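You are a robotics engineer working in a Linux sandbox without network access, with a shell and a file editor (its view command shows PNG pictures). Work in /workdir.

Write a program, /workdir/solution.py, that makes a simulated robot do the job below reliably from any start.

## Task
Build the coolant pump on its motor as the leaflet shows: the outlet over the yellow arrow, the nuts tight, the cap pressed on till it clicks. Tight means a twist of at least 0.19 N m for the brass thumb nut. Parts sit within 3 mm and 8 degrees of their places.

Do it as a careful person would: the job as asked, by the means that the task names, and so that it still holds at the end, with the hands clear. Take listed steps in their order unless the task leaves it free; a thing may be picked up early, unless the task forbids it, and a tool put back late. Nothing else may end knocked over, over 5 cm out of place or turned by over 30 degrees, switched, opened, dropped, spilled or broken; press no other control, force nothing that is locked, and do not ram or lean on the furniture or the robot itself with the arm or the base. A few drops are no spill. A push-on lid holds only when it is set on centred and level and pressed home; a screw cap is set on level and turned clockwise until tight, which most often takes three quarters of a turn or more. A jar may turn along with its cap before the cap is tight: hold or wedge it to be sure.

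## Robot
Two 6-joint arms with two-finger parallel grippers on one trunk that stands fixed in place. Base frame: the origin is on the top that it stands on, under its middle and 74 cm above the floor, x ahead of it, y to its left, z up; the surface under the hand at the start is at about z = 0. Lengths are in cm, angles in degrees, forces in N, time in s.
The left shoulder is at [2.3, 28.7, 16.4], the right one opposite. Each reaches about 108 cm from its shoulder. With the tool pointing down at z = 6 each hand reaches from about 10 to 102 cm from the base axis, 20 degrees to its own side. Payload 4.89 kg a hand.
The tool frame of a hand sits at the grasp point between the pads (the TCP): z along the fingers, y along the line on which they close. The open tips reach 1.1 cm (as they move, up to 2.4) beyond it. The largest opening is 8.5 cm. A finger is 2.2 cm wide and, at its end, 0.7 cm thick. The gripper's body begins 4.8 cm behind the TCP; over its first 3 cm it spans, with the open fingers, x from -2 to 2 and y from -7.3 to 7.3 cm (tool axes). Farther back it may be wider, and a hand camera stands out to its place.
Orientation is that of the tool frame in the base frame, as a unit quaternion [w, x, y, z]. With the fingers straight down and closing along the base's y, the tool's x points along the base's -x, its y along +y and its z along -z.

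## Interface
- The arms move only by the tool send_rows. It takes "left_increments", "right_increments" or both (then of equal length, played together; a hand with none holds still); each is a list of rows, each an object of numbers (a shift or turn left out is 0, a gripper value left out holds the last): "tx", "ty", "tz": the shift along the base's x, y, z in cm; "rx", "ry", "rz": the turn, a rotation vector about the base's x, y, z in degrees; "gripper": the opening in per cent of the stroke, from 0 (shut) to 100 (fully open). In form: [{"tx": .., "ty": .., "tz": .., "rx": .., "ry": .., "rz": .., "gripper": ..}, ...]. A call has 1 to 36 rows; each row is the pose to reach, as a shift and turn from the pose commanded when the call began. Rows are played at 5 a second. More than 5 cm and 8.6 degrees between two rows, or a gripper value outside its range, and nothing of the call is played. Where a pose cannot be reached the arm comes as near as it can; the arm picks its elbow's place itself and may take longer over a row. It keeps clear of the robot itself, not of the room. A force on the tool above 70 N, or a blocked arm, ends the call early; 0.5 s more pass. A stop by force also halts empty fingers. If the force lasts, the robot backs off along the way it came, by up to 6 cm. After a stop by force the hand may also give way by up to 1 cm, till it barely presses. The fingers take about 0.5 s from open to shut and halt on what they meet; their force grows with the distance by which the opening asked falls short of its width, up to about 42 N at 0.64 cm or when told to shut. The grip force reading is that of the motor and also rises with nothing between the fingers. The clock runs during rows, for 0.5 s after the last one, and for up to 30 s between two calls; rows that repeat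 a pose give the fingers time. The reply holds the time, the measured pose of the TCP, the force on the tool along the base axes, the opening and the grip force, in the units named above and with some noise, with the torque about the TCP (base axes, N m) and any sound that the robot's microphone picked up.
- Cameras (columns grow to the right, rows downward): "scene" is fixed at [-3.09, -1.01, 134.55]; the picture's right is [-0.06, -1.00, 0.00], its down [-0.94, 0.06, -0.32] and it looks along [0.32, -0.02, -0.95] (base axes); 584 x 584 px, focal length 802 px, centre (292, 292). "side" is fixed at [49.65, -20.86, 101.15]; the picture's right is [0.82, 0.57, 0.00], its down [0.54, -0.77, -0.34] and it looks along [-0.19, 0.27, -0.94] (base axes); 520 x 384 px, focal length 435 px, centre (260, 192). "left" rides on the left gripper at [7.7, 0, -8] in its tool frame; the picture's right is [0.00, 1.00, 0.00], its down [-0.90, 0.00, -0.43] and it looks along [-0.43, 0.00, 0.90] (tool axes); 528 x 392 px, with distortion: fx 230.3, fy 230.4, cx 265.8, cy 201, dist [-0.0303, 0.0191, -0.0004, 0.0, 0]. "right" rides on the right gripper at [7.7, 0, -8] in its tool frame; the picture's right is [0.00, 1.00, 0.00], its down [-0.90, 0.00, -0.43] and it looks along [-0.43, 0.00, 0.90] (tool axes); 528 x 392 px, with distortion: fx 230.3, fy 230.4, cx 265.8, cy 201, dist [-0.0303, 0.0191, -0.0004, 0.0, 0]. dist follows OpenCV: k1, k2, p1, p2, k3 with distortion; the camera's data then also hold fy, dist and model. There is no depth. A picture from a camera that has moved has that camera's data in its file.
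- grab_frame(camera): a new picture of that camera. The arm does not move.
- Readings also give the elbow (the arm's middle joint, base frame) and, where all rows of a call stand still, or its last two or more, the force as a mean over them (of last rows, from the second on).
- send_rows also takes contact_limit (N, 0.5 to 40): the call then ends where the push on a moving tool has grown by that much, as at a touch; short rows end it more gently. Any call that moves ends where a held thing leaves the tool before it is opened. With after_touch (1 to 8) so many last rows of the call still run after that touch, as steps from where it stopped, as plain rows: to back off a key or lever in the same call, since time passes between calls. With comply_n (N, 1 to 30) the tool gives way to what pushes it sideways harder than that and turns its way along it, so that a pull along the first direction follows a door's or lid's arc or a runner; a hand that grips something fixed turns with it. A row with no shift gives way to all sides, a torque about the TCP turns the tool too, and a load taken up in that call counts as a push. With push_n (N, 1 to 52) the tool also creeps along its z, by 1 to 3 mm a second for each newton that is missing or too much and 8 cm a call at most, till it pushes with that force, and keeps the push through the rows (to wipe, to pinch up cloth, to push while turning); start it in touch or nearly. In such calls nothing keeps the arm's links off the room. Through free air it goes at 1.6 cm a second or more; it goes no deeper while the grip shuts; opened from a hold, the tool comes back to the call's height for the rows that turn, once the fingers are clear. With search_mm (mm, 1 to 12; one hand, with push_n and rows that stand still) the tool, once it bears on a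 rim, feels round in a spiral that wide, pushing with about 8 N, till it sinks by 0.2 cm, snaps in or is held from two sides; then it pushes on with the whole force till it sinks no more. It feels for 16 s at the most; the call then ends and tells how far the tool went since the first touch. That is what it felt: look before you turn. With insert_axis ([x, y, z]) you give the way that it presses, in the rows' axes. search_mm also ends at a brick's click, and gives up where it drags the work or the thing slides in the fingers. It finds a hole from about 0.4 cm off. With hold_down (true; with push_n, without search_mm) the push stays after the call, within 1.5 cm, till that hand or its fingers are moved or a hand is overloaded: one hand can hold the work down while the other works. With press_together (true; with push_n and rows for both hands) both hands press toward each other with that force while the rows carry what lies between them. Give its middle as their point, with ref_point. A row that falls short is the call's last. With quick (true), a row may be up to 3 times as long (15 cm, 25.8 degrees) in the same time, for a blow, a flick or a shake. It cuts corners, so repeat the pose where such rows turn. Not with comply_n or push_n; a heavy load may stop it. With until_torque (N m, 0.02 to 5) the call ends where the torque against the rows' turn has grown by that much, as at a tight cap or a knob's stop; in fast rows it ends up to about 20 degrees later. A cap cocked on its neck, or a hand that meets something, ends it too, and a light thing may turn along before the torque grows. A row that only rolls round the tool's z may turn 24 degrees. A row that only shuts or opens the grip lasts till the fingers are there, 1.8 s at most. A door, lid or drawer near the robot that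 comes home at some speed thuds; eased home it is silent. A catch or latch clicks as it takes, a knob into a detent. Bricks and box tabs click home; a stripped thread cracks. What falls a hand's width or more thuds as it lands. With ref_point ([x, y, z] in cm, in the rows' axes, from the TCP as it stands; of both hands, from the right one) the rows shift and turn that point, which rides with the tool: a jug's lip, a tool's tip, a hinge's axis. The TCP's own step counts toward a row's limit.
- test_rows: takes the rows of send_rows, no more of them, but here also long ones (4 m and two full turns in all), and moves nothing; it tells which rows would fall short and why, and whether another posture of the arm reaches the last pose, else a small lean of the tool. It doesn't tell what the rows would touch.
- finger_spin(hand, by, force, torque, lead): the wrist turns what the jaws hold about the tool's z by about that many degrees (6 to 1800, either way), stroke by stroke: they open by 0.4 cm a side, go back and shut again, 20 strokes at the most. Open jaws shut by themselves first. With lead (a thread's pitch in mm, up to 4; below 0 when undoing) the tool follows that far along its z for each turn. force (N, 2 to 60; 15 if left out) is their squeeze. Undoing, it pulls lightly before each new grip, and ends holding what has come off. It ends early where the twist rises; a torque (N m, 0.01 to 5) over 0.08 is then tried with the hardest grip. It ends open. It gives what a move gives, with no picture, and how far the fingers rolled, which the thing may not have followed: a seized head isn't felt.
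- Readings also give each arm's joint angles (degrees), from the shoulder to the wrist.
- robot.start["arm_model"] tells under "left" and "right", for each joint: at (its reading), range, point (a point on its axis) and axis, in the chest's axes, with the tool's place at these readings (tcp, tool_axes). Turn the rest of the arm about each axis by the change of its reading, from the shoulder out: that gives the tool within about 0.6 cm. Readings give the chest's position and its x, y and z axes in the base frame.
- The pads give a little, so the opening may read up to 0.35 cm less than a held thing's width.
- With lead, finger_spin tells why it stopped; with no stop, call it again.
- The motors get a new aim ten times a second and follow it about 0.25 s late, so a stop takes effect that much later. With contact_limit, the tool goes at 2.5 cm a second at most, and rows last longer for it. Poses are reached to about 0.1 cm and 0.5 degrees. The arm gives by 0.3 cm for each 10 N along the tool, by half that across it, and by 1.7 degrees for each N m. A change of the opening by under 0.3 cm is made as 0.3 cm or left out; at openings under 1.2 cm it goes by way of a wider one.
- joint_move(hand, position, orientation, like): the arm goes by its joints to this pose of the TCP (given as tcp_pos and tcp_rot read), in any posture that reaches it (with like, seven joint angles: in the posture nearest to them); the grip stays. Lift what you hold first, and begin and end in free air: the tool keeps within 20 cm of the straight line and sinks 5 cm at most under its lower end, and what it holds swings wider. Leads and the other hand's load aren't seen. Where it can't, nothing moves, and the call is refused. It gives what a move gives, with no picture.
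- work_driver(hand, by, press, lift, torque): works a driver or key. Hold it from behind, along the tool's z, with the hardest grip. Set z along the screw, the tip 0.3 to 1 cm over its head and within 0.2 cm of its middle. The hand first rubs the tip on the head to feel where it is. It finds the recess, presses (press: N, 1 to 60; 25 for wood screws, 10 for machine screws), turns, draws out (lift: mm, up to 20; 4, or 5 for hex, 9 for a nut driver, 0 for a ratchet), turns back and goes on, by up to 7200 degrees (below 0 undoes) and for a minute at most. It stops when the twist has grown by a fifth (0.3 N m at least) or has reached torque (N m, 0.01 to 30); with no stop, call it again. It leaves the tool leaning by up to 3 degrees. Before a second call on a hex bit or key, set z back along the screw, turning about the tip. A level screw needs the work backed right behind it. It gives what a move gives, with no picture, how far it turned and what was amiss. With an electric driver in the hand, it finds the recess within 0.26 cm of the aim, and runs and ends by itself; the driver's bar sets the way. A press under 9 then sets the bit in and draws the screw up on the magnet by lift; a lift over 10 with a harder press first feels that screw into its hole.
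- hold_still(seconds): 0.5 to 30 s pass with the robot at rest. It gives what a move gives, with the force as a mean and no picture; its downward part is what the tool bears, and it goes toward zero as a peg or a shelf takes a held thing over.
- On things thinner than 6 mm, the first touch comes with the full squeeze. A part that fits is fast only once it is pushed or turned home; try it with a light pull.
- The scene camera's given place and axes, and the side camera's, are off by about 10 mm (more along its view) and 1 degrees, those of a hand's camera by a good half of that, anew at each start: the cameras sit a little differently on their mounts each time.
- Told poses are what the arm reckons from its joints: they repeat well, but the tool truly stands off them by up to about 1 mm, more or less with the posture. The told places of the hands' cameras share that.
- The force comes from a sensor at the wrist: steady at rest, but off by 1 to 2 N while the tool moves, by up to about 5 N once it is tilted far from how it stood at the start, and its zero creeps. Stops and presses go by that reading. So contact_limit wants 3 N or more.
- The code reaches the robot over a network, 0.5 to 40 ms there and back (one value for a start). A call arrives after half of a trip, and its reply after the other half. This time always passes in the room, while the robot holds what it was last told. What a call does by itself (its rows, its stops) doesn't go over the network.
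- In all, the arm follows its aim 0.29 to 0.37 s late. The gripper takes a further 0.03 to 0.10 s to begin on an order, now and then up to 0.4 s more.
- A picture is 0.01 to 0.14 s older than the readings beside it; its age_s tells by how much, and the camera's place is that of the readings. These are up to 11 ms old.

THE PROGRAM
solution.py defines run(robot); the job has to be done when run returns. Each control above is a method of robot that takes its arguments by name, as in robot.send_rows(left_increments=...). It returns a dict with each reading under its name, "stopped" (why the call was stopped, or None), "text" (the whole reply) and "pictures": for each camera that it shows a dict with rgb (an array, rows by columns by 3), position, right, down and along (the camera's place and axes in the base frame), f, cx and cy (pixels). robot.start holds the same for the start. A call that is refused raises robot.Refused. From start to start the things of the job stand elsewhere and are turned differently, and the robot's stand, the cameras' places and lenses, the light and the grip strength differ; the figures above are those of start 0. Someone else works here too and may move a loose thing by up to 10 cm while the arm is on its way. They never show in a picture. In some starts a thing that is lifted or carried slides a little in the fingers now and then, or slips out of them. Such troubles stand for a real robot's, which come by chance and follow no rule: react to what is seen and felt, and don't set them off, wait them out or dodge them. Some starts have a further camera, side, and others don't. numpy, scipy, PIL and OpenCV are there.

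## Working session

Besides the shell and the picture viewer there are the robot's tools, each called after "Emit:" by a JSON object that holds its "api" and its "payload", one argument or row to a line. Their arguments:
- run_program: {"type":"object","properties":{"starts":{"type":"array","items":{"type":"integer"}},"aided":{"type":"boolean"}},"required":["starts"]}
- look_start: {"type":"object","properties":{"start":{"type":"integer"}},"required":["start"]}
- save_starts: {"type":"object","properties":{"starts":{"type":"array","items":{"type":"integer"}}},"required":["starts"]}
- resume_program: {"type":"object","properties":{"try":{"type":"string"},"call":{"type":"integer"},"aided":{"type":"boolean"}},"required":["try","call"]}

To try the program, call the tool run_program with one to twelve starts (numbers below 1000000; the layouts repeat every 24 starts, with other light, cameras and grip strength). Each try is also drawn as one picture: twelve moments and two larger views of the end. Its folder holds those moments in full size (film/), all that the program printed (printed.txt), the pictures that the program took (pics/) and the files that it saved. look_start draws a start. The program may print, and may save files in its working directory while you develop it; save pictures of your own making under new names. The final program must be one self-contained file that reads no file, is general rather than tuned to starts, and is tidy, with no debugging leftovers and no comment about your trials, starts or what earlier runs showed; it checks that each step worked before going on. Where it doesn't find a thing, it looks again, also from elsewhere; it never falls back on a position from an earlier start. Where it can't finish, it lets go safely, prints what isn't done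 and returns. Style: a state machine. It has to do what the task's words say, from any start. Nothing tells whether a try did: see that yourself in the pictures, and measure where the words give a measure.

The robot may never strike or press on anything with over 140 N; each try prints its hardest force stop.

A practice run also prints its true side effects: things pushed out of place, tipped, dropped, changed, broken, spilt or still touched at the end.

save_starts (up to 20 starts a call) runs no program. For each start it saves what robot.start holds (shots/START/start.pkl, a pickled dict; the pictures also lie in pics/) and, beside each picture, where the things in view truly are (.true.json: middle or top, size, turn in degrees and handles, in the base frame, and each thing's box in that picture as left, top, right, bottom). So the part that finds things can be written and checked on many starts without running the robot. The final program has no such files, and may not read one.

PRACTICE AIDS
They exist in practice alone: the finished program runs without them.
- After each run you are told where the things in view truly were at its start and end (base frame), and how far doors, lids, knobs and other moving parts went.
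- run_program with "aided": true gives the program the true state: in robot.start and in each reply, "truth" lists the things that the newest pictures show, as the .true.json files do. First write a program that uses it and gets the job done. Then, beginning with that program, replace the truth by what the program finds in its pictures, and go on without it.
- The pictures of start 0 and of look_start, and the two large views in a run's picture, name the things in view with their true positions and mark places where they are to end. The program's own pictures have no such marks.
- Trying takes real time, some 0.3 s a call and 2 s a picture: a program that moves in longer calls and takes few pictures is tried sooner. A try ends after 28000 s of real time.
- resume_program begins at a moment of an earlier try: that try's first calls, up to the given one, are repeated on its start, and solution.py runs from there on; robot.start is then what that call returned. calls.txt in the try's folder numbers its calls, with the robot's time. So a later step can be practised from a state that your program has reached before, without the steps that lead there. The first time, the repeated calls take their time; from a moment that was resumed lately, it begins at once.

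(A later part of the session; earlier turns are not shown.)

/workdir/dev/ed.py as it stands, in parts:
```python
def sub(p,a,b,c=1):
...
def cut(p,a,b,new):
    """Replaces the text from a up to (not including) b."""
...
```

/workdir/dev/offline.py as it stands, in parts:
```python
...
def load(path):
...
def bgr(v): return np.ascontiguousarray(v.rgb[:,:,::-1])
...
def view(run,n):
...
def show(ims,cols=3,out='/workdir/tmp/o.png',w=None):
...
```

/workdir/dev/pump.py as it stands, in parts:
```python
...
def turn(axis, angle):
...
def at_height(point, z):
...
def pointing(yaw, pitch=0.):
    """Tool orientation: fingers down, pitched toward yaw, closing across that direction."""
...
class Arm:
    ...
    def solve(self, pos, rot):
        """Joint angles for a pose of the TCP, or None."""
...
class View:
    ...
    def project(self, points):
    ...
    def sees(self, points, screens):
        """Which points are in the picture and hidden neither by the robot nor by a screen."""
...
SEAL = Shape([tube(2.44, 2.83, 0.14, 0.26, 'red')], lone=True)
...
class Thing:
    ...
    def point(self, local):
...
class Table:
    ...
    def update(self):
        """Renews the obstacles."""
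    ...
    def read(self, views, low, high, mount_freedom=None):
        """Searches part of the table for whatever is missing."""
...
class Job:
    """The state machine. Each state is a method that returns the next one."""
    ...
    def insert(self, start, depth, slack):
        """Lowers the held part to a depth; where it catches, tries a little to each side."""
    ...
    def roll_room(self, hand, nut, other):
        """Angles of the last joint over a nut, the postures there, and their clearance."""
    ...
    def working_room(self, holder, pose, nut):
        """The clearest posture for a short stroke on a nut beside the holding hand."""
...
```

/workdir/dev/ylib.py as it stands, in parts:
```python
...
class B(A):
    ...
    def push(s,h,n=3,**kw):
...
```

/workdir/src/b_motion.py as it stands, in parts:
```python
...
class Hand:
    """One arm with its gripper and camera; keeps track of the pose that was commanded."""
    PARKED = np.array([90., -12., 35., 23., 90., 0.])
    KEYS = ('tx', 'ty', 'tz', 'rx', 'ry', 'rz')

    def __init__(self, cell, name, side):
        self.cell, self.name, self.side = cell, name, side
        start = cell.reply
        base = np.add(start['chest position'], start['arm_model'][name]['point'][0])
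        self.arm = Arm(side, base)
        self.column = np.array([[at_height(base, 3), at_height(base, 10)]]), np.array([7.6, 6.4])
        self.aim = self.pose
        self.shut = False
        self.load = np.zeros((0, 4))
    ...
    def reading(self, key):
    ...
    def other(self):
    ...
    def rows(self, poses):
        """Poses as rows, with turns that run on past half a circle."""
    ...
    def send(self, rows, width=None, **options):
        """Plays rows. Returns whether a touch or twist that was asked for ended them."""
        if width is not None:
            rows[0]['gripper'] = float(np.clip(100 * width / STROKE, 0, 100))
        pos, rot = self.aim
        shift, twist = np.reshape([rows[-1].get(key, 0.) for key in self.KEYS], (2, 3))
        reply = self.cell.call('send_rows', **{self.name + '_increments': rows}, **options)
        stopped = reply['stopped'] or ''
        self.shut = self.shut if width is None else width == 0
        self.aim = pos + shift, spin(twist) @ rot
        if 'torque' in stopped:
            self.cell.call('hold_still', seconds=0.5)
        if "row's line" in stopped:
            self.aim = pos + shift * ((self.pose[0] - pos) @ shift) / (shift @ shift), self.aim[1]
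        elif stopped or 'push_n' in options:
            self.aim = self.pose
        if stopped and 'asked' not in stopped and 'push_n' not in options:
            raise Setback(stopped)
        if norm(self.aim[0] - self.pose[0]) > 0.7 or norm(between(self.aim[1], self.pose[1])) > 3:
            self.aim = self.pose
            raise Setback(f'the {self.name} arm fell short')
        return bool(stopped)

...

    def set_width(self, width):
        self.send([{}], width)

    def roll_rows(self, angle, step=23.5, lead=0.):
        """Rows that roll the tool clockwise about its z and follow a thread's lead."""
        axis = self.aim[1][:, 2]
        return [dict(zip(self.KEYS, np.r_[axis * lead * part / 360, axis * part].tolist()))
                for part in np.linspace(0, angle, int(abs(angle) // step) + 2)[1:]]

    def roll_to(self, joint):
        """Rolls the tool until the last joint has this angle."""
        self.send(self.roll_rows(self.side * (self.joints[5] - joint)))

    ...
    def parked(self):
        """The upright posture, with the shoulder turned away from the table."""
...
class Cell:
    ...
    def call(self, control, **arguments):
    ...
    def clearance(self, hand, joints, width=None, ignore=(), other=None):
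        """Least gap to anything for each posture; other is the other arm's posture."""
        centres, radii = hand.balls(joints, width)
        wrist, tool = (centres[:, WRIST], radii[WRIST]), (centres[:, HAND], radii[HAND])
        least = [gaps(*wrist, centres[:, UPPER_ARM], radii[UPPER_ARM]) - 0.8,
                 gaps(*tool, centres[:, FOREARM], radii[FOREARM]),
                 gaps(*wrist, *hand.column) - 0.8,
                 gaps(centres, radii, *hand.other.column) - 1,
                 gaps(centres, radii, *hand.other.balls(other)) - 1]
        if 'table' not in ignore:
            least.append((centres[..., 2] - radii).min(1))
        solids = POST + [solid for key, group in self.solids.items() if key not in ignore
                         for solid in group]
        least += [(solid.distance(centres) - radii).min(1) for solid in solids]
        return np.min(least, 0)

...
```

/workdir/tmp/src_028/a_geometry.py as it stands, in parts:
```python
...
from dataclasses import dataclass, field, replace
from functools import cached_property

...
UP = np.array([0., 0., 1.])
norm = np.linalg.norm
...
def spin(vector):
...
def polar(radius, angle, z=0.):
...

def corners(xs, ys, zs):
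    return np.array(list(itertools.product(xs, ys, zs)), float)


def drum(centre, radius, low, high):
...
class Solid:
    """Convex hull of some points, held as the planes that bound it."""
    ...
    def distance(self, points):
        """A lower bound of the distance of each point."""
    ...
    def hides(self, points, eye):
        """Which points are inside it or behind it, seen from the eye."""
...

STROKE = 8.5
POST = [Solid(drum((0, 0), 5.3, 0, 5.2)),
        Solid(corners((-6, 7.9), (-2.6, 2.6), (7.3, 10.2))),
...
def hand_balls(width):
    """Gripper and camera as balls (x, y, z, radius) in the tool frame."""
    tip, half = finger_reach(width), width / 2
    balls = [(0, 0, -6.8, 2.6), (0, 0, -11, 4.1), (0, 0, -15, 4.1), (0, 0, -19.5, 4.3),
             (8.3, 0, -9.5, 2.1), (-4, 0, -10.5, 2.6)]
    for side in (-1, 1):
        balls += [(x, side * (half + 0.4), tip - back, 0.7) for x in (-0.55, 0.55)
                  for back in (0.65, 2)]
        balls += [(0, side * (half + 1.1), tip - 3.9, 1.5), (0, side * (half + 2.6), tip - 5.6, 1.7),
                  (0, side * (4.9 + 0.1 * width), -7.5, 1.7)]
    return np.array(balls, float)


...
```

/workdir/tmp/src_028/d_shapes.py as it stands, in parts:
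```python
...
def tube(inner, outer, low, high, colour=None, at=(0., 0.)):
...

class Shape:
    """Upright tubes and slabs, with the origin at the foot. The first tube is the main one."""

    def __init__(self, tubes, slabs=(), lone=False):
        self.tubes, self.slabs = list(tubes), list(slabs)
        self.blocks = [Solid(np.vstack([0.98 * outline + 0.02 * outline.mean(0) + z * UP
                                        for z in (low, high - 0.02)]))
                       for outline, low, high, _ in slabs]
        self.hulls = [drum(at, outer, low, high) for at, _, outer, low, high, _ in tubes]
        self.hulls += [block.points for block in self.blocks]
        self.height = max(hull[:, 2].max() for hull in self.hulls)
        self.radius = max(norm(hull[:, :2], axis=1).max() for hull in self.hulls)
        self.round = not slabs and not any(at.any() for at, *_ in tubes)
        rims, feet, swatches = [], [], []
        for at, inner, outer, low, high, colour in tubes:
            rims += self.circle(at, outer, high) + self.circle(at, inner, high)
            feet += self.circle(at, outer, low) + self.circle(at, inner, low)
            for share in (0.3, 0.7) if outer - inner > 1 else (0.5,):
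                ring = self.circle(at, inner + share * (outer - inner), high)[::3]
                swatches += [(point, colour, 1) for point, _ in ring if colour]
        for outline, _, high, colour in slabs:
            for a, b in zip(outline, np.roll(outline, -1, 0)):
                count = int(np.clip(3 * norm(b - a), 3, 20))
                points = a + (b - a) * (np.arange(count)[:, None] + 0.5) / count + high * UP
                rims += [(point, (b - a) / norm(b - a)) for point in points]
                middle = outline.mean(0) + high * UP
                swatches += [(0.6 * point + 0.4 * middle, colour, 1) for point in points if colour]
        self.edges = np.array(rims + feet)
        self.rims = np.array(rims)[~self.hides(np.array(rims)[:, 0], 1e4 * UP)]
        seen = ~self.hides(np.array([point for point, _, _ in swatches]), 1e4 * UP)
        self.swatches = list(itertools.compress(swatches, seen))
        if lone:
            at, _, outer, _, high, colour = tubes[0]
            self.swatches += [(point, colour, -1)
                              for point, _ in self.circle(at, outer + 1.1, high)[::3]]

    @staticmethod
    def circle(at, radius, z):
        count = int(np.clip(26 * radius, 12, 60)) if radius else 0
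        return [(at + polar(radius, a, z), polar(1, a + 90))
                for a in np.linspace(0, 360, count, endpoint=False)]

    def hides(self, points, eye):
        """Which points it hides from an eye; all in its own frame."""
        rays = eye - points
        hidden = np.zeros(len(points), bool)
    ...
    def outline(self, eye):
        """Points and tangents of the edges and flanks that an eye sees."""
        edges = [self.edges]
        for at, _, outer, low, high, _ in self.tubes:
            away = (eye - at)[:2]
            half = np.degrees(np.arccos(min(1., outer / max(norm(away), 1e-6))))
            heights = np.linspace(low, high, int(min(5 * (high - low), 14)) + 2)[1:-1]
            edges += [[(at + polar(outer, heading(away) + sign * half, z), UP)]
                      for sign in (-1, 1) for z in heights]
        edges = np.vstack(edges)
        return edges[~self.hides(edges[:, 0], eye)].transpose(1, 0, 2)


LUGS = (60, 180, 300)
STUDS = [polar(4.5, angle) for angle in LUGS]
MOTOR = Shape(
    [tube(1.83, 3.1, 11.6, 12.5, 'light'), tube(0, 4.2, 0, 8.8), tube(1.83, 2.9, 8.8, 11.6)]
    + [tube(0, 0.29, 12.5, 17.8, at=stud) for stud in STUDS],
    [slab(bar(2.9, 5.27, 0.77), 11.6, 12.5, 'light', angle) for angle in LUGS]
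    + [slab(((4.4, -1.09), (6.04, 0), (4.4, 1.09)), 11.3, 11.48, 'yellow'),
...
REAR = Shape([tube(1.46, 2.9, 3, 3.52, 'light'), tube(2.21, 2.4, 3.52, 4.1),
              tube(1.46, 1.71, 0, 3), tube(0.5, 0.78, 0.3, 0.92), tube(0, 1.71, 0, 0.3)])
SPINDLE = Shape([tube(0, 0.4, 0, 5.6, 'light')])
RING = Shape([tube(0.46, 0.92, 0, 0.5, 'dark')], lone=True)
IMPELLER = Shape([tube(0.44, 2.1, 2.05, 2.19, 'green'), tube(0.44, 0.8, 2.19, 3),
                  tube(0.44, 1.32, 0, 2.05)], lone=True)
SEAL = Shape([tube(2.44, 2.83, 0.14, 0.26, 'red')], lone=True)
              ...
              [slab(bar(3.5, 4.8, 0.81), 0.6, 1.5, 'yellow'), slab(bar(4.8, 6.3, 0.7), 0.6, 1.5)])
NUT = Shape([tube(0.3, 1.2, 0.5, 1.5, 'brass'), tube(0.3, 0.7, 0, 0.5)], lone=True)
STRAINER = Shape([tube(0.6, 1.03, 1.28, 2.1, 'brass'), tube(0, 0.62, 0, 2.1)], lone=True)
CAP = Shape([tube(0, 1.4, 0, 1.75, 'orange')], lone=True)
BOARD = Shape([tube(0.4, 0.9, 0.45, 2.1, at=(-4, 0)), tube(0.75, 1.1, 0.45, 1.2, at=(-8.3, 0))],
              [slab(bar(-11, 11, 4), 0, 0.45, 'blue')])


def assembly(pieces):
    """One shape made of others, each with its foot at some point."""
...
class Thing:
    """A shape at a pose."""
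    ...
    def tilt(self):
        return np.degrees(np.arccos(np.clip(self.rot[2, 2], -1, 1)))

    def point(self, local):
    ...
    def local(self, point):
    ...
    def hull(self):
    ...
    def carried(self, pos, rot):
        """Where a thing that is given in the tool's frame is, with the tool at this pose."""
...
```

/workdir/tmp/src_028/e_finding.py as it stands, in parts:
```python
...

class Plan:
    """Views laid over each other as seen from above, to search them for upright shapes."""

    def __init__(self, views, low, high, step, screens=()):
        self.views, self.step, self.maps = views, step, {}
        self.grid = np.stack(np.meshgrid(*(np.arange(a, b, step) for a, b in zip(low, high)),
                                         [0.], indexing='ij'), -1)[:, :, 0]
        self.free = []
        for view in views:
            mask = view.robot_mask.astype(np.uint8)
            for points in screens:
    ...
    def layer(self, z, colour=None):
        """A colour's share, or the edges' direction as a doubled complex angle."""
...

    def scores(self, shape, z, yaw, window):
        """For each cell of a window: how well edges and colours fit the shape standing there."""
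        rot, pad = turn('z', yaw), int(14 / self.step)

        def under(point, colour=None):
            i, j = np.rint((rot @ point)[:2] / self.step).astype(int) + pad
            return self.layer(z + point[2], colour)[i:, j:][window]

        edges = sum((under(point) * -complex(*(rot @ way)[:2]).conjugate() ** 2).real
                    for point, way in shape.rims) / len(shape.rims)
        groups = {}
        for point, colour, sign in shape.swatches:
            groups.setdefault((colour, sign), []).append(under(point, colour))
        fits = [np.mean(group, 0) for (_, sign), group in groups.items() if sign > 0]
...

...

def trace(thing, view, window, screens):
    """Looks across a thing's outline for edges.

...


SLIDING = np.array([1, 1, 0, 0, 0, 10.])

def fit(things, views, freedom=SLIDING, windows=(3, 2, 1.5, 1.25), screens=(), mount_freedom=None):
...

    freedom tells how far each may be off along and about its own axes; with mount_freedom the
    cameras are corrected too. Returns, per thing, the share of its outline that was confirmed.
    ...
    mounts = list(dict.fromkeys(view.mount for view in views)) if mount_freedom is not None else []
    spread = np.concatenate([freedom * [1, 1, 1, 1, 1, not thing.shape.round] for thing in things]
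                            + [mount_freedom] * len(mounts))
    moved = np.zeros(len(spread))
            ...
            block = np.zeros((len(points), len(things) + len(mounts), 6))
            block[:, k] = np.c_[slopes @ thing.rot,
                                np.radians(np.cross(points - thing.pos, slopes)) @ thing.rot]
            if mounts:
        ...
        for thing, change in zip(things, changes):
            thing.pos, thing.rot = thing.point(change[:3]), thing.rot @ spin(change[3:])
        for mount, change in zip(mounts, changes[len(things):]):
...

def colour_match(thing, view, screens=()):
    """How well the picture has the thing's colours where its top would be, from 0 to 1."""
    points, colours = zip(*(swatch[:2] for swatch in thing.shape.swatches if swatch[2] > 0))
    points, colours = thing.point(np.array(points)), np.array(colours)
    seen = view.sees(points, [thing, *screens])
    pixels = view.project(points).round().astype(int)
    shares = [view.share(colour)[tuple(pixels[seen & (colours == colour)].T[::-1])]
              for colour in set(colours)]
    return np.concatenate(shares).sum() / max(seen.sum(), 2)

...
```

```bash
cd /workdir; for s in 1 14 16; do echo start $s; grep -B8 -A42 -m1 "TEXT" runs/029_start$s/log.txt | grep -v "look\|PUMP\|TEXT" | cut -c1-200 | awk 'NR<8 || /fit|SETBACK|search|colour/' | head -26; done; grep -h -o "heard.*" runs/029_start*/log.txt | cut -c1-40| sort | uniq -c
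```

```text
start 1
 542  782.5   fit STRAINER 1v q 0.51 [51.46 22.55 0.00] moved [0.03 0.04 0.00] yaw 0.00 tilt 0.00 true 51.40 22.50 z[0.0, 2.1] yaw 172 tilt 0
 542  782.5   colour STRAINER 1.00
 543  783.6    > r 1 {}  [51.44 22.50 3.83] F [-0.60 -0.20 0.60] Tz -0.01 w 2.12 g 40.80 
 544  785.1    > r 4 {'tz': 5.0}  [51.43 22.50 8.85] F [-0.60 0.20 -0.80] Tz -0.02 w 2.12 g 41.00 
 544  785.1 STATE place strainer right real 2519
 545  785.1   fit STRAINER 1v q 0.67 [51.47 22.52 5.02] moved [0.02 -0.01 -0.00] yaw 29.97 tilt 0.23 true 51.40 22.50 z[5.0, 7.1] yaw 172 tilt 0
 547  786.7    > r 12 {'tx': -27.96, 'ty': -10.71, 'tz': 15.02, 'rx': 0.28, 'rz': 25.72}  [40.74 20.49 18.26] F [0.30 0.50 0.60] Tz -0.01 w 0.00 g 31.50 stopped in row 5 (right hand): the held thing l
 547  786.7 SETBACK stopped in row 5 (right hand): the held thing left the tool; the commanded pose is now the measured one | true 51.40 22.50 z[5.0, 7.1] yaw 172 tilt 0
 548  787.8 STATE search strainer right real 2524
 559  795.1   fit BOARD 1v q 0.60 [41.09 34.23 0.00] moved [-0.02 0.04 0.00] yaw -87.22 tilt 0.00 true 41.10 34.30 z[0.0, 2.2] yaw -87 tilt 0
 559  795.1   search NUT 0.56@43.2,20.2 0.17@25.7,16.5 0.10@23.5,17.5
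 559  795.1   fit NUT 3v q 0.30 [43.22 20.49 0.00] moved [-0.02 0.25 0.00] yaw 0.00 tilt 0.00 true 28.00 11.50 z[16.1, 17.6] yaw -61 tilt 0
 559  795.1   search STRAINER 0.52@43.2,20.2 0.19@26.2,17.0 0.10@23.7,17.2
 559  795.1   fit STRAINER 3v q 0.44 [43.31 20.23 0.00] moved [0.07 -0.01 0.00] yaw 0.00 tilt 0.00 true 51.40 22.50 z[5.0, 7.1] yaw 172 tilt 0
 562  797.7   search STRAINER 0.66@43.4,21.3
 562  797.7   fit STRAINER 1v q 0.26 [43.16 20.26 0.00] moved [-0.15 0.03 0.00] yaw 0.00 tilt 0.00 true 51.40 22.50 z[5.0, 7.1] yaw 172 tilt 0
 562  797.7   colour STRAINER 0.58
 562  797.7   fit STRAINER 1v q 0.32 [43.47 21.42 0.00] moved [0.11 0.09 0.00] yaw 0.00 tilt 0.00 true 51.40 22.50 z[5.0, 7.1] yaw 172 tilt 0
 562  797.7   colour STRAINER 0.53
 565  802.1   fit STRAINER 1v q 0.29 [43.36 21.54 0.00] moved [-0.11 0.12 0.00] yaw 0.00 tilt 0.00 true 51.40 22.50 z[5.0, 7.1] yaw 172 tilt 0
 565  802.1   colour STRAINER 0.87
 569  806.0 SETBACK the strainer is not gripped as planned | true 51.40 22.50 z[5.0, 7.1] yaw 172 tilt 0
 571  808.5 STATE search strainer right real 2551
start 14
 136  167.7   fit IMPELLER 1v q 0.53 [27.82 -20.11 0.00] moved [-0.00 0.02 0.00] yaw 0.00 tilt 0.00 true 27.80 -20.10 z[0.0, 3.0] yaw 99 tilt 0
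 136  167.7   colour IMPELLER 1.00
 137  169.5    > r 1 {}  [27.86 -20.10 3.92] F [-0.90 -0.80 3.40] Tz 0.02 w 4.15 g 44.80 
 138  170.9    > r 4 {'tz': 5.0}  [27.81 -20.13 8.84] F [0.20 -0.30 -1.60] Tz -0.01 w 4.12 g 43.10 
 138  170.9 STATE place impeller right real 279
 139  170.9   fit IMPELLER 1v q 0.58 [27.82 -20.13 4.93] moved [0.04 0.00 0.01] yaw 14.97 tilt 0.64 true 27.80 -20.10 z[5.0, 8.0] yaw 96 tilt 0
 141  172.9    > r 12 {'tx': -20.88, 'ty': 6.23, 'tz': 15.08, 'rx': -0.03, 'ry': 0.62, 'rz': -18.98}  [28.17 -11.02 23.72] F [0.30 -0.60 -1.20] Tz -0.01 w 0.00 g 36.00 stopped in row 6 (right hand): t
 141  172.9 SETBACK stopped in row 6 (right hand): the held thing left the tool; the commanded pose is now the measured one | true 27.80 -20.10 z[5.0, 8.0] yaw 96 tilt 0
 142  174.1 STATE search impeller right real 283
 157  184.8   fit NUT 1v q 0.86 [34.78 -14.97 0.00] moved [0.02 0.06 0.00] yaw 0.00 tilt 0.00 true 34.80 -15.00 z[0.0, 1.5] yaw -44 tilt 0
 157  184.8   fit NUT 1v q 0.84 [36.12 -3.24 0.00] moved [0.04 0.11 0.00] yaw 0.00 tilt 0.00 true 36.10 -3.30 z[0.0, 1.5] yaw -105 tilt 0
 157  184.8   search IMPELLER 0.85@26.7,-18.8
 157  184.8   fit IMPELLER 4v q 0.27 [26.56 -18.67 0.00] moved [-0.11 0.10 0.00] yaw 0.00 tilt 0.00 true 26.60 -18.70 z[0.0, 3.0] yaw -151 tilt 180
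 160  187.6   search IMPELLER 0.78@26.6,-18.7
 160  187.6   fit IMPELLER 1v q 0.26 [26.54 -18.34 0.00] moved [-0.02 0.32 0.00] yaw 0.00 tilt 0.00 true 26.60 -18.70 z[0.0, 3.0] yaw -151 tilt 180
 160  187.6   colour IMPELLER 1.00
 160  187.6   fit IMPELLER 1v q 0.24 [26.56 -18.35 0.00] moved [-0.01 0.32 0.00] yaw 0.00 tilt 0.00 true 26.60 -18.70 z[0.0, 3.0] yaw -151 tilt 180
 163  192.1   fit IMPELLER 1v q 0.16 [26.48 -18.20 0.00] moved [-0.06 0.15 0.00] yaw 0.00 tilt 0.00 true 26.60 -18.70 z[0.0, 3.0] yaw -151 tilt 180
 163  192.1 SETBACK the impeller is not between the fingers | true 26.60 -18.70 z[0.0, 3.0] yaw -151 tilt 180
 164  193.7 STATE search impeller right real 305
start 16
 271  301.6   fit NUT 1v q 0.60 [64.85 -21.45 0.00] moved [-0.00 -0.02 0.00] yaw 0.00 tilt 0.00 true 64.80 -21.40 z[0.0, 1.5] yaw -50 tilt 0
 272  302.7    > r 1 {}  [65.30 -21.53 2.97] F [2.30 0.30 1.60] Tz 0.04 w 2.40 g 45.10 
 273  304.2    > r 4 {'tz': 5.0}  [65.25 -21.50 7.93] F [0.90 -0.50 -0.80] Tz 0.00 w 2.40 g 44.70 
 273  304.2 STATE place thumb nut 1 right real 555
 274  304.2   fit NUT 1v q 0.62 [64.81 -21.40 4.96] moved [0.00 -0.02 -0.00] yaw -15.00 tilt 0.30 true 64.70 -21.40 z[5.0, 6.5] yaw -50 tilt 0
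 276  306.0    > r 16 {'tx': -41.36, 'ty': 16.25, 'tz': 15.03, 'rx': 0.2, 'ry': -0.32, 'rz': 38.45}  [63.93 -20.21 20.24] F [0.70 0.20 0.50] Tz 0.02 w 0.00 g 34.20 stopped in row 5 (right hand): the h
 276  306.0 SETBACK stopped in row 5 (right hand): the held thing left the tool; the commanded pose is now the measured one | true 64.70 -21.40 z[5.0, 6.5] yaw -50 tilt 0
 277  307.0 STATE search thumb nut 1 right real 560
 292  317.8   fit CAP 1v q 0.80 [51.16 -20.86 0.00] moved [0.08 0.08 0.00] yaw 0.00 tilt 0.00 true 51.00 -21.00 z[0.0, 1.8] yaw -169 tilt 0
 292  317.8   search NUT 0.67@50.9,-32.5 0.25@90.9,-35.7 0.16@82.2,-44.5
 292  317.8   fit NUT 4v q 0.76 [50.88 -32.32 0.00] moved [-0.05 0.14 0.00] yaw 0.00 tilt 0.00 true 50.80 -32.40 z[0.0, 1.5] yaw 97 tilt 0
 292  317.8   search STRAINER 0.80@51.2,-32.2 0.36@40.4,-7.5 0.24@90.4,-35.7
 292  317.8   fit STRAINER 4v q 0.31 [50.95 -32.27 0.00] moved [-0.23 -0.06 0.00] yaw 0.00 tilt 0.00 true 27.20 8.80 z[0.0, 2.1] yaw 70 tilt 0
 292  317.8   fit STRAINER 4v q 0.23 [40.54 -7.34 0.00] moved [0.11 0.12 0.00] yaw 0.00 tilt 0.00 true 27.20 8.80 z[0.0, 2.1] yaw 70 tilt 0
 295  321.0   search NUT 0.77@50.8,-32.4
 295  321.0   fit NUT 1v q 0.69 [50.82 -32.43 0.00] moved [-0.06 -0.12 0.00] yaw 0.00 tilt 0.00 true 50.80 -32.40 z[0.0, 1.5] yaw 97 tilt 0
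 295  321.0   fit NUT 1v q 0.69 [50.82 -32.43 0.00] moved [0.07 0.01 0.00] yaw 0.00 tilt 0.00 true 50.80 -32.40 z[0.0, 1.5] yaw 97 tilt 0
 298  325.7   fit NUT 1v q 0.81 [50.80 -32.43 0.00] moved [-0.02 0.01 0.00] yaw 0.00 tilt 0.00 true 50.80 -32.40 z[0.0, 1.5] yaw 97 tilt 0
 301  328.2   fit NUT 1v q 0.89 [50.82 -32.44 4.99] moved [-0.02 0.00 -0.00] yaw -119.99 tilt 0.23 true 50.90 -32.40 z[5.0, 6.5] yaw 96 tilt 0
      5 heard: snap
      5 heard: snap [stopped text time_s left_tc
      2 heard: thud
      1 heard: thud | stopped in row 5 (right ha
      1 heard: thud | stopped in row 6 (right ha
```

```bash
cd /workdir; grep -n "fit BOARD" runs/029_start15/log.txt | cut -c1-60 | head; grep -n "look" runs/029_start1/log.txt | awk '$2>547' | head -12; cat > tmp/a.py <<'EOF'
import sys; sys.path.insert(0,'/workdir/dev')
from offline import *
r='029_start15'; L=open(f'/workdir/runs/{r}/log.txt').read().splitlines()
n=[int(l.split()[0]) for l in L if 'fit SEAL' in l][:3]
ims=[bgr(view(r,k)) for k in (n[0],n[2])]
r='029_start1'; ims+=[bgr(view(r,k)) for k in (562,565)]
show(ims,2)
EOF
python3 tmp/a.py
```

```text
41:  44   41.0   fit BOARD 10v q 0.52 [37.18 12.63 0.00] mov
133:  90  111.5   fit BOARD 1v q 0.37 [37.16 12.58 0.00] mov
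178: 118  143.0   fit BOARD 1v q 0.42 [37.19 12.61 0.00] mov
273: 174  205.4   fit BOARD 1v q 0.55 [37.29 12.57 0.00] mov
318: 200  234.8   fit BOARD 1v q 0.86 [37.30 12.50 0.00] mov
798: 551  789.3   look right
801: 555  791.8   look right
804: 559  795.1   look right
813: 562  797.7   look right
821: 565  802.1   look right
834: 574  810.1   look right
837: 578  812.7   look right
840: 582  815.2   look right
843: 586  817.8   look right
856: 589  820.5   look right
864: 592  824.9   look right
875: 599  831.3   look right
```

View /workdir/tmp/o.png

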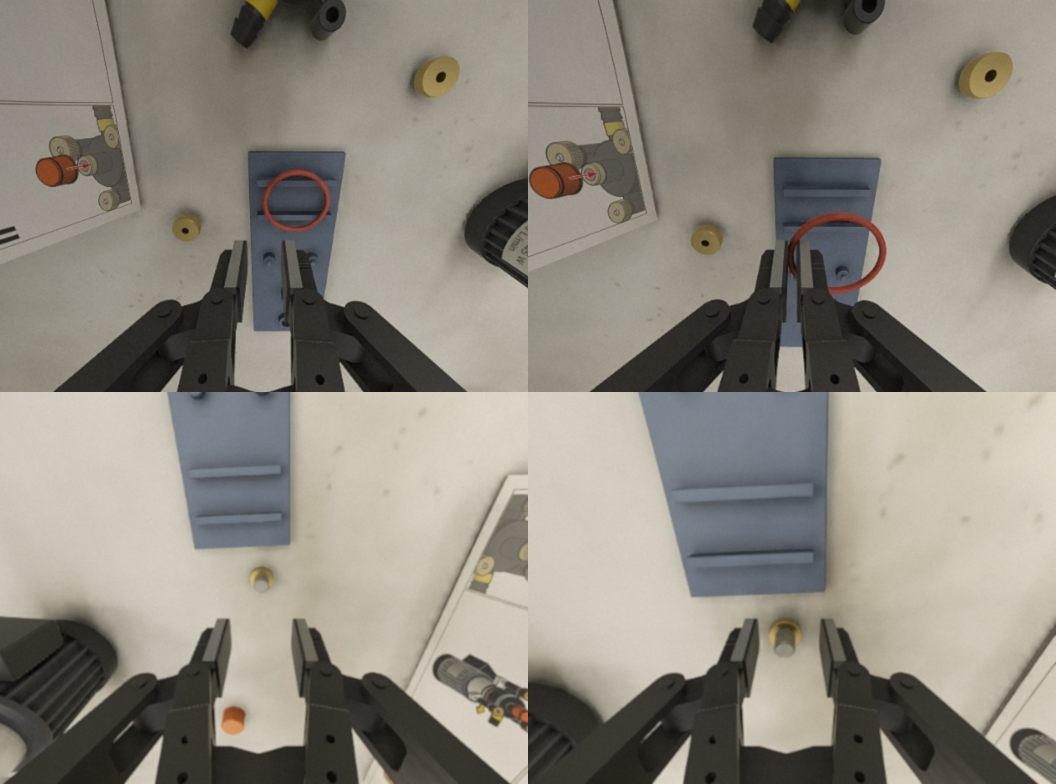

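```bash
cd /workdir; ls runs/029_start21/ck | tail -32 | head -8; cat >> dev/offline.py <<'EOF'
def job_at(pat):
    import devrun
    fn=sorted(glob.glob(f'/workdir/runs/{pat}*.pkl'))[0]; u=devrun.Un(open(fn,'rb')); u.robot=None
    job=Job.__new__(Job); vars(job).update(u.load()); return job
EOF
cat > tmp/a.py <<'EOF'
import sys; sys.path.insert(0,'/workdir/dev')
from offline import *
job=job_at('029_start21/ck/*run_down'); t=job.table; pump=t.pump
print(pump.pos,pump.yaw,[h.arm.base for h in job.cell.hands])
for nut in t.nuts:
    print(nut.name,pump.point(nut.seat))
    for h in job.cell.hands: print('  ',h.name,job.roll_room(h,nut,h.other.parked())[1].round(1))
    others=[o for o in t.nuts if o is not nut]; R=[]
    for holder,anchor,yaw,pitch,flip in itertools.product(job.cell.hands,others+[None],range(0,360,10),(30,42,55,68,80,90),(0,180)):
        rot=pointing(yaw,pitch)@turn('z',flip); pos=at_height(pump.point(anchor.seat) if anchor else pump.pos,17.45)-2*rot[:,2]
        room=job.room(holder,[(pos,rot),(pos-5*rot[:,2],rot)],3.6,('pump',anchor and 'stud of '+anchor.name))
        if room>0: R.append((round(min(2*room,job.working_room(holder,(pos,rot),nut)[0]),2),round(room,2),holder.name,anchor and anchor.name,yaw,pitch,flip))
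    for r in sorted(R,key=lambda r:-r[0])[:9]: print('   ',r)
EOF
python3 tmp/a.py
```

```text
0471_choose.pkl
0471_recover.pkl
0471_search.pkl
0471_tighten.pkl
0482_choose.pkl
0482_recover.pkl
0482_search.pkl
0482_tighten.pkl
[ 19.64 -32.61   0.  ] -99.39957773658396 [array([ 6.02, 41.99, 16.39]), array([  6.02, -42.01,  16.39])]
thumb nut 1 [ 23.11 -35.47  16.7 ]
   left [2. 2. 2. 2. 2. 2. 2. 2. 2. 2. 2. 2. 2. 2. 2. 2. 2. 2. 2. 2. 2. 2. 2.]
   right [-1.4 -1.4 -1.4 -1.4 -1.4 -1.4 -1.4 -1.4 -1.4 -1.4 -1.4 -1.4 -1.4 -1.4 -1.4 -1.4 -1.4 -1.4 -1.4 -1.4 -1.4 -1.4 -1.4]
    (np.float64(2.02), np.float64(2.01), 'right', 'thumb nut 2', 330, 68, 0)
    (np.float64(2.02), np.float64(2.01), 'right', 'thumb nut 2', 330, 68, 180)
    (np.float64(2.02), np.float64(2.24), 'right', 'thumb nut 2', 330, 80, 0)
    (np.float64(2.02), np.float64(2.24), 'right', 'thumb nut 2', 330, 80, 180)
    (np.float64(2.02), np.float64(1.22), 'right', 'thumb nut 3', 310, 42, 0)
    (np.float64(1.84), np.float64(2.55), 'right', 'thumb nut 2', 330, 42, 0)
    (np.float64(1.83), np.float64(2.1), 'right', 'thumb nut 2', 340, 42, 0)
    (np.float64(1.73), np.float64(1.05), 'right', 'thumb nut 2', 340, 68, 0)
    (np.float64(1.73), np.float64(1.05), 'right', 'thumb nut 2', 340, 68, 180)
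thumb nut 2 [ 20.37 -28.17  16.7 ]
   left [3.7 4.1 4.  3.6 3.2 3.  3.  3.6 3.  2.8 3.1 3.4 3.7 4.1 4.  3.6 3.2 3.  3.  3.6 3.  2.8 3.1]
   right [2.2 2.2 2.2 2.2 2.2 2.2 2.2 2.2 2.2 2.2 2.2 2.2 2.2 2.2 2.2 2.2 2.2 2.2 2.2 2.2 2.2 2.2 2.2]
    (np.float64(1.61), np.float64(3.76), 'left', 'thumb nut 1', 190, 68, 0)
    (np.float64(1.61), np.float64(3.76), 'left', 'thumb nut 1', 190, 68, 180)
    (np.float64(1.31), np.float64(3.42), 'left', 'thumb nut 1', 200, 90, 180)
    (np.float64(1.25), np.float64(3.69), 'left', 'thumb nut 1', 190, 55, 0)
    (np.float64(1.19), np.float64(3.39), 'left', 'thumb nut 1', 200, 80, 0)
    (np.float64(1.19), np.float64(3.39), 'left', 'thumb nut 1', 200, 80, 180)
    (np.float64(1.03), np.float64(3.14), 'left', 'thumb nut 1', 200, 68, 0)
    (np.float64(1.03), np.float64(3.14), 'left', 'thumb nut 1', 200, 68, 180)
    (np.float64(0.73), np.float64(3.02), 'left', 'thumb nut 1', 200, 55, 0)
thumb nut 3 [ 15.42 -34.2   16.7 ]
   left [2.1 2.8 3.2 3.6 3.6 3.2 2.8 2.1 1.5 1.1 1.1 1.5 2.1 2.8 3.2 3.7 3.7 3.2 2.8 2.1 1.5 1.1 1.1]
   right [-inf -inf -inf -inf -inf -inf -inf -inf -inf -inf -inf -inf -inf -inf -inf -inf -inf -inf -inf -inf -inf -inf -inf]
    (np.float64(-1.03), np.float64(1.39), 'right', 'thumb nut 2', 180, 55, 180)
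    (np.float64(-1.36), np.float64(0.81), 'right', 'thumb nut 1', 190, 30, 0)
    (np.float64(-1.39), np.float64(0.81), 'right', 'thumb nut 1', 190, 30, 180)
    (np.float64(-1.41), np.float64(1.3), 'right', 'thumb nut 2', 170, 42, 180)
    (np.float64(-1.41), np.float64(0.89), 'right', 'thumb nut 2', 170, 55, 180)
    (np.float64(-1.42), np.float64(1.14), 'right', 'thumb nut 1', 190, 42, 180)
    (np.float64(-1.42), np.float64(1.81), 'right', 'thumb nut 1', 200, 42, 0)
    (np.float64(-1.42), np.float64(1.81), 'right', 'thumb nut 1', 200, 42, 180)
    (np.float64(-1.43), np.float64(0.14), 'right', None, 180, 42, 180)
```

```bash
cd /workdir; cat > tmp/a.py <<'EOF'
import sys; sys.path.insert(0,'/workdir/dev')
from offline import *
job=job_at('029_start21/ck/*run_down'); t=job.table; pump=t.pump
def work(hand,nut,pitch,flip,other):
    J=[]
    for yaw in range(360+45,-1,-15):
        rot=pointing(yaw,pitch)@turn('z',flip); pos=at_height(pump.point(nut.seat),16.85)-2.33*rot[:,2]
        j=hand.arm.solve(pos,rot); J.append(j if j is not None else np.full(6,np.nan))
    J=np.array(J); ok=~np.isnan(J[:,0]); room=np.full(len(J),-9.)
    if ok.any(): room[ok]=job.cell.clearance(hand,J[ok],3.3,('pump','stud of '+nut.name),other)
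    r=np.lib.stride_tricks.sliding_window_view(room,4).min(-1); return r.max(),405-15*r.argmax()
for nut in t.nuts[1:]:
    others=[o for o in t.nuts if o is not nut]; R=[]
    for holder,anchor,yaw,pitch,flip in itertools.product(job.cell.hands,others+[None],range(0,360,20),(42,55,70),(0,)):
        rot=pointing(yaw,pitch)@turn('z',flip); pos=at_height(pump.point(anchor.seat) if anchor else pump.pos,17.45)-2*rot[:,2]
        room=job.room(holder,[(pos,rot),(pos-5*rot[:,2],rot)],3.6,('pump',anchor and 'stud of '+anchor.name))
        if room>0:
            for wp,wf in ((15,0),(15,180),(25,0),(25,180),(35,0),(35,180)):
                g,y=work(holder.other,nut,wp,wf,holder.arm.solve(pos,rot))
                R.append((float(round(min(2*room,g),2)),float(round(room,2)),holder.name,anchor and anchor.name,yaw,pitch,'w',wp,wf,int(y)))
    print(nut.name)
    for wp in (15,25,35):
        for r in sorted([r for r in R if r[7]==wp],key=lambda r:-r[0])[:3]: print('   ',r)
EOF
time python3 tmp/a.py
```

```text
thumb nut 2
    (1.49, 3.19, 'left', 'thumb nut 1', 200, 70, 'w', 15, 0, 345)
    (1.49, 3.19, 'left', 'thumb nut 1', 200, 70, 'w', 15, 180, 345)
    (1.16, 3.02, 'left', 'thumb nut 1', 200, 55, 'w', 15, 0, 345)
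    (1.69, 3.02, 'left', 'thumb nut 1', 200, 55, 'w', 25, 0, 345)
    (1.69, 3.02, 'left', 'thumb nut 1', 200, 55, 'w', 25, 180, 345)
    (1.65, 3.13, 'left', 'thumb nut 1', 200, 42, 'w', 25, 0, 345)
    (1.8, 3.02, 'left', 'thumb nut 1', 200, 55, 'w', 35, 0, 345)
    (1.8, 3.02, 'left', 'thumb nut 1', 200, 55, 'w', 35, 180, 345)
    (1.76, 3.13, 'left', 'thumb nut 1', 200, 42, 'w', 35, 0, 345)
thumb nut 3
    (-0.18, 3.13, 'left', 'thumb nut 1', 200, 42, 'w', 15, 0, 270)
    (-0.18, 3.13, 'left', 'thumb nut 1', 200, 42, 'w', 15, 180, 270)
    (-0.18, 3.02, 'left', 'thumb nut 1', 200, 55, 'w', 15, 0, 270)
    (1.51, 4.4, 'left', 'thumb nut 2', 240, 70, 'w', 25, 180, 285)
    (1.51, 5.13, 'left', 'thumb nut 2', 260, 70, 'w', 25, 180, 285)
    (1.49, 3.9, 'left', 'thumb nut 2', 220, 70, 'w', 25, 180, 285)
    (0.95, 4.4, 'left', 'thumb nut 2', 240, 70, 'w', 35, 180, 285)
    (0.92, 3.02, 'left', 'thumb nut 1', 200, 55, 'w', 35, 0, 315)
    (0.92, 3.02, 'left', 'thumb nut 1', 200, 55, 'w', 35, 180, 315)
real	0m8.118s
user	0m5.798s
sys	0m0.316s
```

```bash
cd /workdir; cat > tmp/e.py <<'EOF'
exec(open('/workdir/dev/ed.py').read())
# ---- motion
sub('src/b_motion.py',"""        elif stopped or 'push_n' in options:
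            self.aim = self.pose
        if stopped and 'asked' not in stopped and 'push_n' not in options:
""","""        elif stopped:
            self.aim = self.pose
        if stopped and 'asked' not in stopped:
""")
sub('src/b_motion.py',"""    def set_width(self, width):""","""    def push(self, force):
        \"\"\"Presses along the tool's z. Returns what was heard.\"\"\"
        reply = self.cell.call('send_rows', **{self.name + '_increments': [{}] * 5}, push_n=force)
        pos, rot = self.pose
        self.aim = pos - self.GIVE * (self.reading('ft_force') @ rot[:, 2]) * rot[:, 2], rot
        return str(reply.get('heard', ''))

    def set_width(self, width):""")
sub('src/b_motion.py',"""    KEYS = ('tx', 'ty', 'tz', 'rx', 'ry', 'rz')
""","""    KEYS = ('tx', 'ty', 'tz', 'rx', 'ry', 'rz')
    GIVE = 0.03             # how far the arm yields along the tool for each newton
""")
cut('src/b_motion.py',"    def roll_rows(","    def roll_to",'''    def roll_rows(self, angle, lead=0.):
        """Rows that roll the tool clockwise about its z and follow a thread's lead."""
        axis = self.aim[1][:, 2]
        return [dict(zip(self.KEYS, np.r_[axis * lead * part / 360, axis * part].tolist()))
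                for part in np.linspace(0, angle, int(abs(angle) // 23.5) + 2)[1:]]

    def swing_rows(self, angle, depth, step=8.):
        """Rows that turn the tool clockwise about the vertical through a point on its z."""
        pos, rot = self.aim
        turns = [turn('z', -part) for part in np.linspace(0, angle, int(abs(angle) // step) + 2)[1:]]
        return self.rows([(pos + depth * (rot - part @ rot)[:, 2], part @ rot) for part in turns])

''')
sub('src/b_motion.py',"""        if 'table' not in ignore:
            least.append((centres[..., 2] - radii).min(1))
""","""        counted = radii > TIP_BALL if 'finger tips' in ignore else radii > 0
        least.append((centres[..., 2] - radii)[:, counted].min(1))
""")
sub('src/b_motion.py','''"""Least gap to anything for each posture; other is the other arm's posture."""''','''"""Least gap to anything for each posture; other is the other arm's posture.

        ignore names solids that do not count; 'finger tips' lets those come down on the table.
        """''')
sub('src/a_geometry.py',"STROKE = 8.5\n","STROKE, TIP_BALL = 8.5, 0.7\n")
sub('src/a_geometry.py',"tip - back, 0.7) for x","tip - back, TIP_BALL) for x")
sub('src/a_geometry.py',"def corners(",'''def slant(rot):
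    """Angle between a frame's z and the vertical, from 0 to 180."""
    return np.degrees(np.arccos(np.clip(rot[2, 2], -1, 1)))


def corners(''')
# ---- shapes
cut('src/d_shapes.py','class Shape:','    @staticmethod','''class Shape:
    """Upright tubes and slabs, with the origin at the foot.

    The first tube is the main one. rests are the tilts at which it can lie after a fall.
    """

    def __init__(self, tubes, slabs=(), lone=False, rests=()):
        self.tubes, self.slabs, self.lone, self.rests = list(tubes), list(slabs), lone, (0, *rests)
        self.blocks = [Solid(np.vstack([0.98 * outline + 0.02 * outline.mean(0) + z * UP
                                        for z in (low, high - 0.02)]))
                       for outline, low, high, _ in slabs]
        self.hulls = [drum(at, outer, low, high) for at, _, outer, low, high, _ in tubes]
        self.hulls += [block.points for block in self.blocks]
        self.height = max(hull[:, 2].max() for hull in self.hulls)
        self.radius = max(norm(hull[:, :2], axis=1).max() for hull in self.hulls)
        self.round = not slabs and not any(at.any() for at, *_ in tubes)
        rims, feet, spots = [], [], []
        for at, inner, outer, low, high, colour in tubes:
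            rims += self.circle(at, outer, high) + self.circle(at, inner, high)
            feet += self.circle(at, outer, low) + self.circle(at, inner, low)
            for share, (z, normal) in itertools.product(
                    (0.3, 0.7) if outer - inner > 1 else (0.5,), ((high, UP), (low, -UP))):
                ring = self.circle(at, inner + share * (outer - inner), z)[::3]
                spots += [(point, normal, colour) for point, _ in ring]
            for z in np.linspace(low, high, int(high - low) + 3)[1:-1]:
                spots += [(point, np.cross(way, UP), colour)
                          for point, way in self.circle(at, outer, z)[::2]]
        for outline, _, high, colour in slabs:
            for a, b in zip(outline, np.roll(outline, -1, 0)):
                count = int(np.clip(3 * norm(b - a), 3, 20))
                points = a + (b - a) * (np.arange(count)[:, None] + 0.5) / count + high * UP
                rims += [(point, (b - a) / norm(b - a)) for point in points]
                middle = outline.mean(0) + high * UP
                spots += [(0.6 * point + 0.4 * middle, UP, colour) for point in points]
        self.rims, self.edges = np.array(rims), np.array(rims + feet)
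        self.spots = [np.array(column) for column in zip(*(spot for spot in spots if spot[2]))]

''')
sub('src/d_shapes.py','''        return edges[~self.hides(edges[:, 0], eye)].transpose(1, 0, 2)
''','''        return edges[~self.hides(edges[:, 0], eye)].transpose(1, 0, 2)

    def swatches(self, eye):
        """Points of the coloured faces that look toward an eye, and their colours."""
        points, normals, colours = self.spots
        rays = eye - points
        seen = ((rays * normals).sum(1) > 0.55 * norm(rays, axis=1)) & ~self.hides(points, eye)
        return points[seen], colours[seen]
''')
sub('src/d_shapes.py',"tube(0, 1.71, 0, 0.3)])","tube(0, 1.71, 0, 0.3)],\n             rests=(68, 180))")
sub('src/d_shapes.py',"5.6, 'light')])","5.6, 'light')], rests=(90,))")
sub('src/d_shapes.py',"0.5, 'dark')], lone=True)","0.5, 'dark')], lone=True, rests=(90,))")
sub('src/d_shapes.py',"tube(0.44, 1.32, 0, 2.05)], lone=True)","tube(0.44, 1.32, 0, 2.05)], lone=True, rests=(69, 148, 180))")
sub('src/d_shapes.py',"tube(0.3, 0.7, 0, 0.5)], lone=True)","tube(0.3, 0.7, 0, 0.5)], lone=True,\n            rests=(45, 90, 180))")
sub('src/d_shapes.py',"tube(0, 0.62, 0, 2.1)], lone=True)","tube(0, 0.62, 0, 2.1)], lone=True,\n                 rests=(72, 90, 180))")
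sub('src/d_shapes.py',"'orange')], lone=True)","'orange')], lone=True, rests=(90, 180))")
sub('src/d_shapes.py',"""0.45, 'blue')])
""","""0.45, 'blue')])
HOLDERS = (BOARD.hulls[:2] + [drum((0.5, y), 0.55, 0.45, 1.9) for y in (-2.1, 2.1)]
           + [corners((x - 0.25, x + 0.25), (-3.3, 3.3), (0.45, 1.4)) for x in (5.2, 8.8)])
""")
sub('src/d_shapes.py',"        return np.degrees(np.arccos(np.clip(self.rot[2, 2], -1, 1)))\n","""        return slant(self.rot)

    @property
    def middle(self):
        return self.point(self.shape.height / 2 * UP)
""")
s=open('/workdir/src/d_shapes.py').read()
s+='''

def resting(shape, tilt):
    """A shape that rests on the floor at a tilt, with its middle over the origin."""
    thing = Thing(shape, 0 * UP, turn('y', tilt))
    if tilt:
        thing.pos = -at_height(thing.middle, thing.hull()[:, 2].min())
    return thing
'''
open('/workdir/src/d_shapes.py','w').write(s)
# ---- finding
sub('src/e_finding.py','''class Plan:
    """Views laid over each other as seen from above, to search them for upright shapes."""
''','''class Pattern:
    """The edges and colours of a shape that rests at some tilt, as they show from above."""

    def __init__(self, shape, tilt):
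        self.thing = thing = resting(shape, tilt)
        eye = thing.local(1e4 * UP)
        self.round = shape.round and tilt % 180 == 0
        if tilt:
            points, ways = shape.outline(eye)
        else:
            points, ways = shape.rims[~shape.hides(shape.rims[:, 0], eye)].transpose(1, 0, 2)
        points, ways = thing.point(points), (ways @ thing.rot.T)[:, :2] @ [1, 1j]
        spots, colours = shape.swatches(eye)
        spots = thing.point(spots)
        if tilt:
            points[:, 2], spots[:, 2] = (np.round(p[:, 2] / 0.4) * 0.4 for p in (points, spots))
        self.edges = [(point, way / abs(way)) for point, way in zip(points, ways) if abs(way) > 0.5]
        self.spots = {colour: spots[colours == colour] for colour in set(colours)}
        self.radius = norm(thing.hull()[:, :2], axis=1).max()
        self.halo = [polar(self.radius + 1.1, angle, spots[0, 2])
                     for angle in range(0, 360, 18) if shape.lone]


class Plan:
    """Views laid over each other as seen from above, to search them for shapes."""
''')
cut('src/e_finding.py','    def scores(','def trace(','''    def scores(self, pattern, z, yaw, window):
        """For each cell of a window: how well edges and colours fit a pattern lying there."""
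        rot, pad = turn('z', yaw), int(14 / self.step)

        def under(point, colour=None):
            i, j = np.rint((rot @ point)[:2] / self.step).astype(int) + pad
            return self.layer(z + point[2], colour)[i:, j:][window]

        def mean(points, colour):
            return sum(under(point, colour) for point in points) / max(len(points), 1)

        edges = sum((under(point) * -complex(way * complex(*rot[:2, 0])) ** -2).real
                    for point, way in pattern.edges) / len(pattern.edges)
        colours = np.mean([mean(points, colour) - mean(pattern.halo, colour)
                           for colour, points in pattern.spots.items()], 0)
        return np.sqrt(np.maximum(edges, 0) * np.maximum(colours, 0))

    def search(self, shape, z=0., count=1, taken=(), tilt=0):
        """The best places of a shape, apart from each other and from things already taken."""
        pattern = Pattern(shape, tilt)
        whole = tuple(slice(0, n) for n in self.grid.shape[:2])
        yaws = [0] if pattern.round else range(0, 360, 10)
        score = reduce(np.maximum, (self.scores(pattern, z, yaw, whole) for yaw in yaws))
        for thing in taken:
            apart = Solid(thing.hull()).distance(self.grid + (thing.pos[2] + 0.6) * UP)
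            score[apart < 0.9 * shape.tubes[0][2]] = 0
        found = []
        for _ in range(count):
            i, j = np.unravel_index(score.argmax(), score.shape)
            window = slice(max(i - 3, 0), i + 4), slice(max(j - 3, 0), j + 4)
            cells = self.grid[window]
            window = tuple(slice(s.start, s.start + n) for s, n in zip(window, cells.shape))
            yaws = [0] if pattern.round else range(0, 360, 3)
            near = np.array([self.scores(pattern, z, yaw, window) for yaw in yaws])
            k, a, b = np.unravel_index(near.argmax(), near.shape)
            if score[i, j] > 0:
                found.append((near.max(), pattern.thing.carried(cells[a, b] + z * UP,
                                                                turn('z', yaws[k]))))
            score[norm(self.grid - self.grid[i, j], axis=-1) < 1.7 * pattern.radius] = 0
        return found


''')
sub('src/a_geometry.py','import cached_property','import cached_property, reduce')
sub('src/e_finding.py','SLIDING = np.array([1, 1, 0, 0, 0, 10.])','SLIDING, TUMBLING = np.array([[1, 1, 0, 0, 0, 10], [0.5, 0.5, 0.4, 10, 10, 10]])')
sub('src/e_finding.py',"along and about its own axes","along and about the base's axes")
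sub('src/e_finding.py',"""    spread = np.concatenate([freedom * [1, 1, 1, 1, 1, not thing.shape.round] for thing in things]
                            + [mount_freedom] * len(mounts))""","""    spread = np.concatenate([freedom] * len(things) + [mount_freedom] * len(mounts))""")
sub('src/e_finding.py',"""np.c_[slopes @ thing.rot,
                                np.radians(np.cross(points - thing.pos, slopes)) @ thing.rot]""","""np.c_[slopes, np.radians(np.cross(points - thing.pos, slopes))]""")
sub('src/e_finding.py',"thing.point(change[:3]), thing.rot @ spin(change[3:])","thing.pos + change[:3], spin(change[3:]) @ thing.rot")
cut('src/e_finding.py',"def colour_match","    pixels = view.project(points).round()",'''def colour_match(thing, view, screens=()):
    """How well the picture has the thing's colours where they would be, from 0 to 1."""
    points, colours = thing.shape.swatches(thing.local(view.eye))
    points = thing.point(points)
    seen = view.sees(points, screens)
''')
sub('src/e_finding.py',"    return np.concatenate(shares).sum() / max(seen.sum(), 2)","    return sum(map(np.sum, shares)) / max(seen.sum(), 2)")
EOF
python3 tmp/e.py; sh dev/build.sh; grep -h -m1 "heard: snap" runs/029_start4/log.txt | tail -1 | cut -c1-100; grep -m1 "note time_s" runs/029_start4/log.txt | rev | cut -c1-700 | rev; cat tmp/resurvey.py
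```

```text
 630  874.1    > r 5 {} {'push_n': 15} [35.22 -22.25 21.43] F [-3.20 -0.90 15.90] Tz 0.04 w 0.00 g 2
exec(open('/workdir/dev/offline.py').read())
def resurvey(run):
    s=int(run.split('start')[1]); V=[view(run,n) for n in vnums(run)[:10]]
    for k,v in enumerate(V): v.mount=V[0 if k<5 else 5].mount
    cell=Cell(Fake(pickle.load(open(f'/workdir/shots/{s%24}/start.pkl','rb')))); return s,cell,V
def report(s,table):
    o=[]; key={REAR:'rear',IMPELLER:'impeller',FRONT:'front',NUT:'nut',STRAINER:'strainer',CAP:'cap'}
    for n,t in [('motor',table.pump),('board',table.board)]+[(key[p.shape],p.thing) for p in table.parts if p.shape in key]:
        o.append(n[:3]+(' %.2f'%min(norm(p-t.pos) for p,a in truth(s,n)) if t else ' MISSING'))
    print(s,*o,flush=True)
if __name__=='__main__':
  for a in sys.argv[1:]:
    if a.startswith('023'): s=int(a.split('start')[1]); cell,V=load(f'/workdir/runs/{a}/survey.pkl')
    else: s,cell,V=resurvey(a)
    table=Table(cell); table.survey(V); report(s,table)bash: rev: command not found
bash: rev: command not found
```

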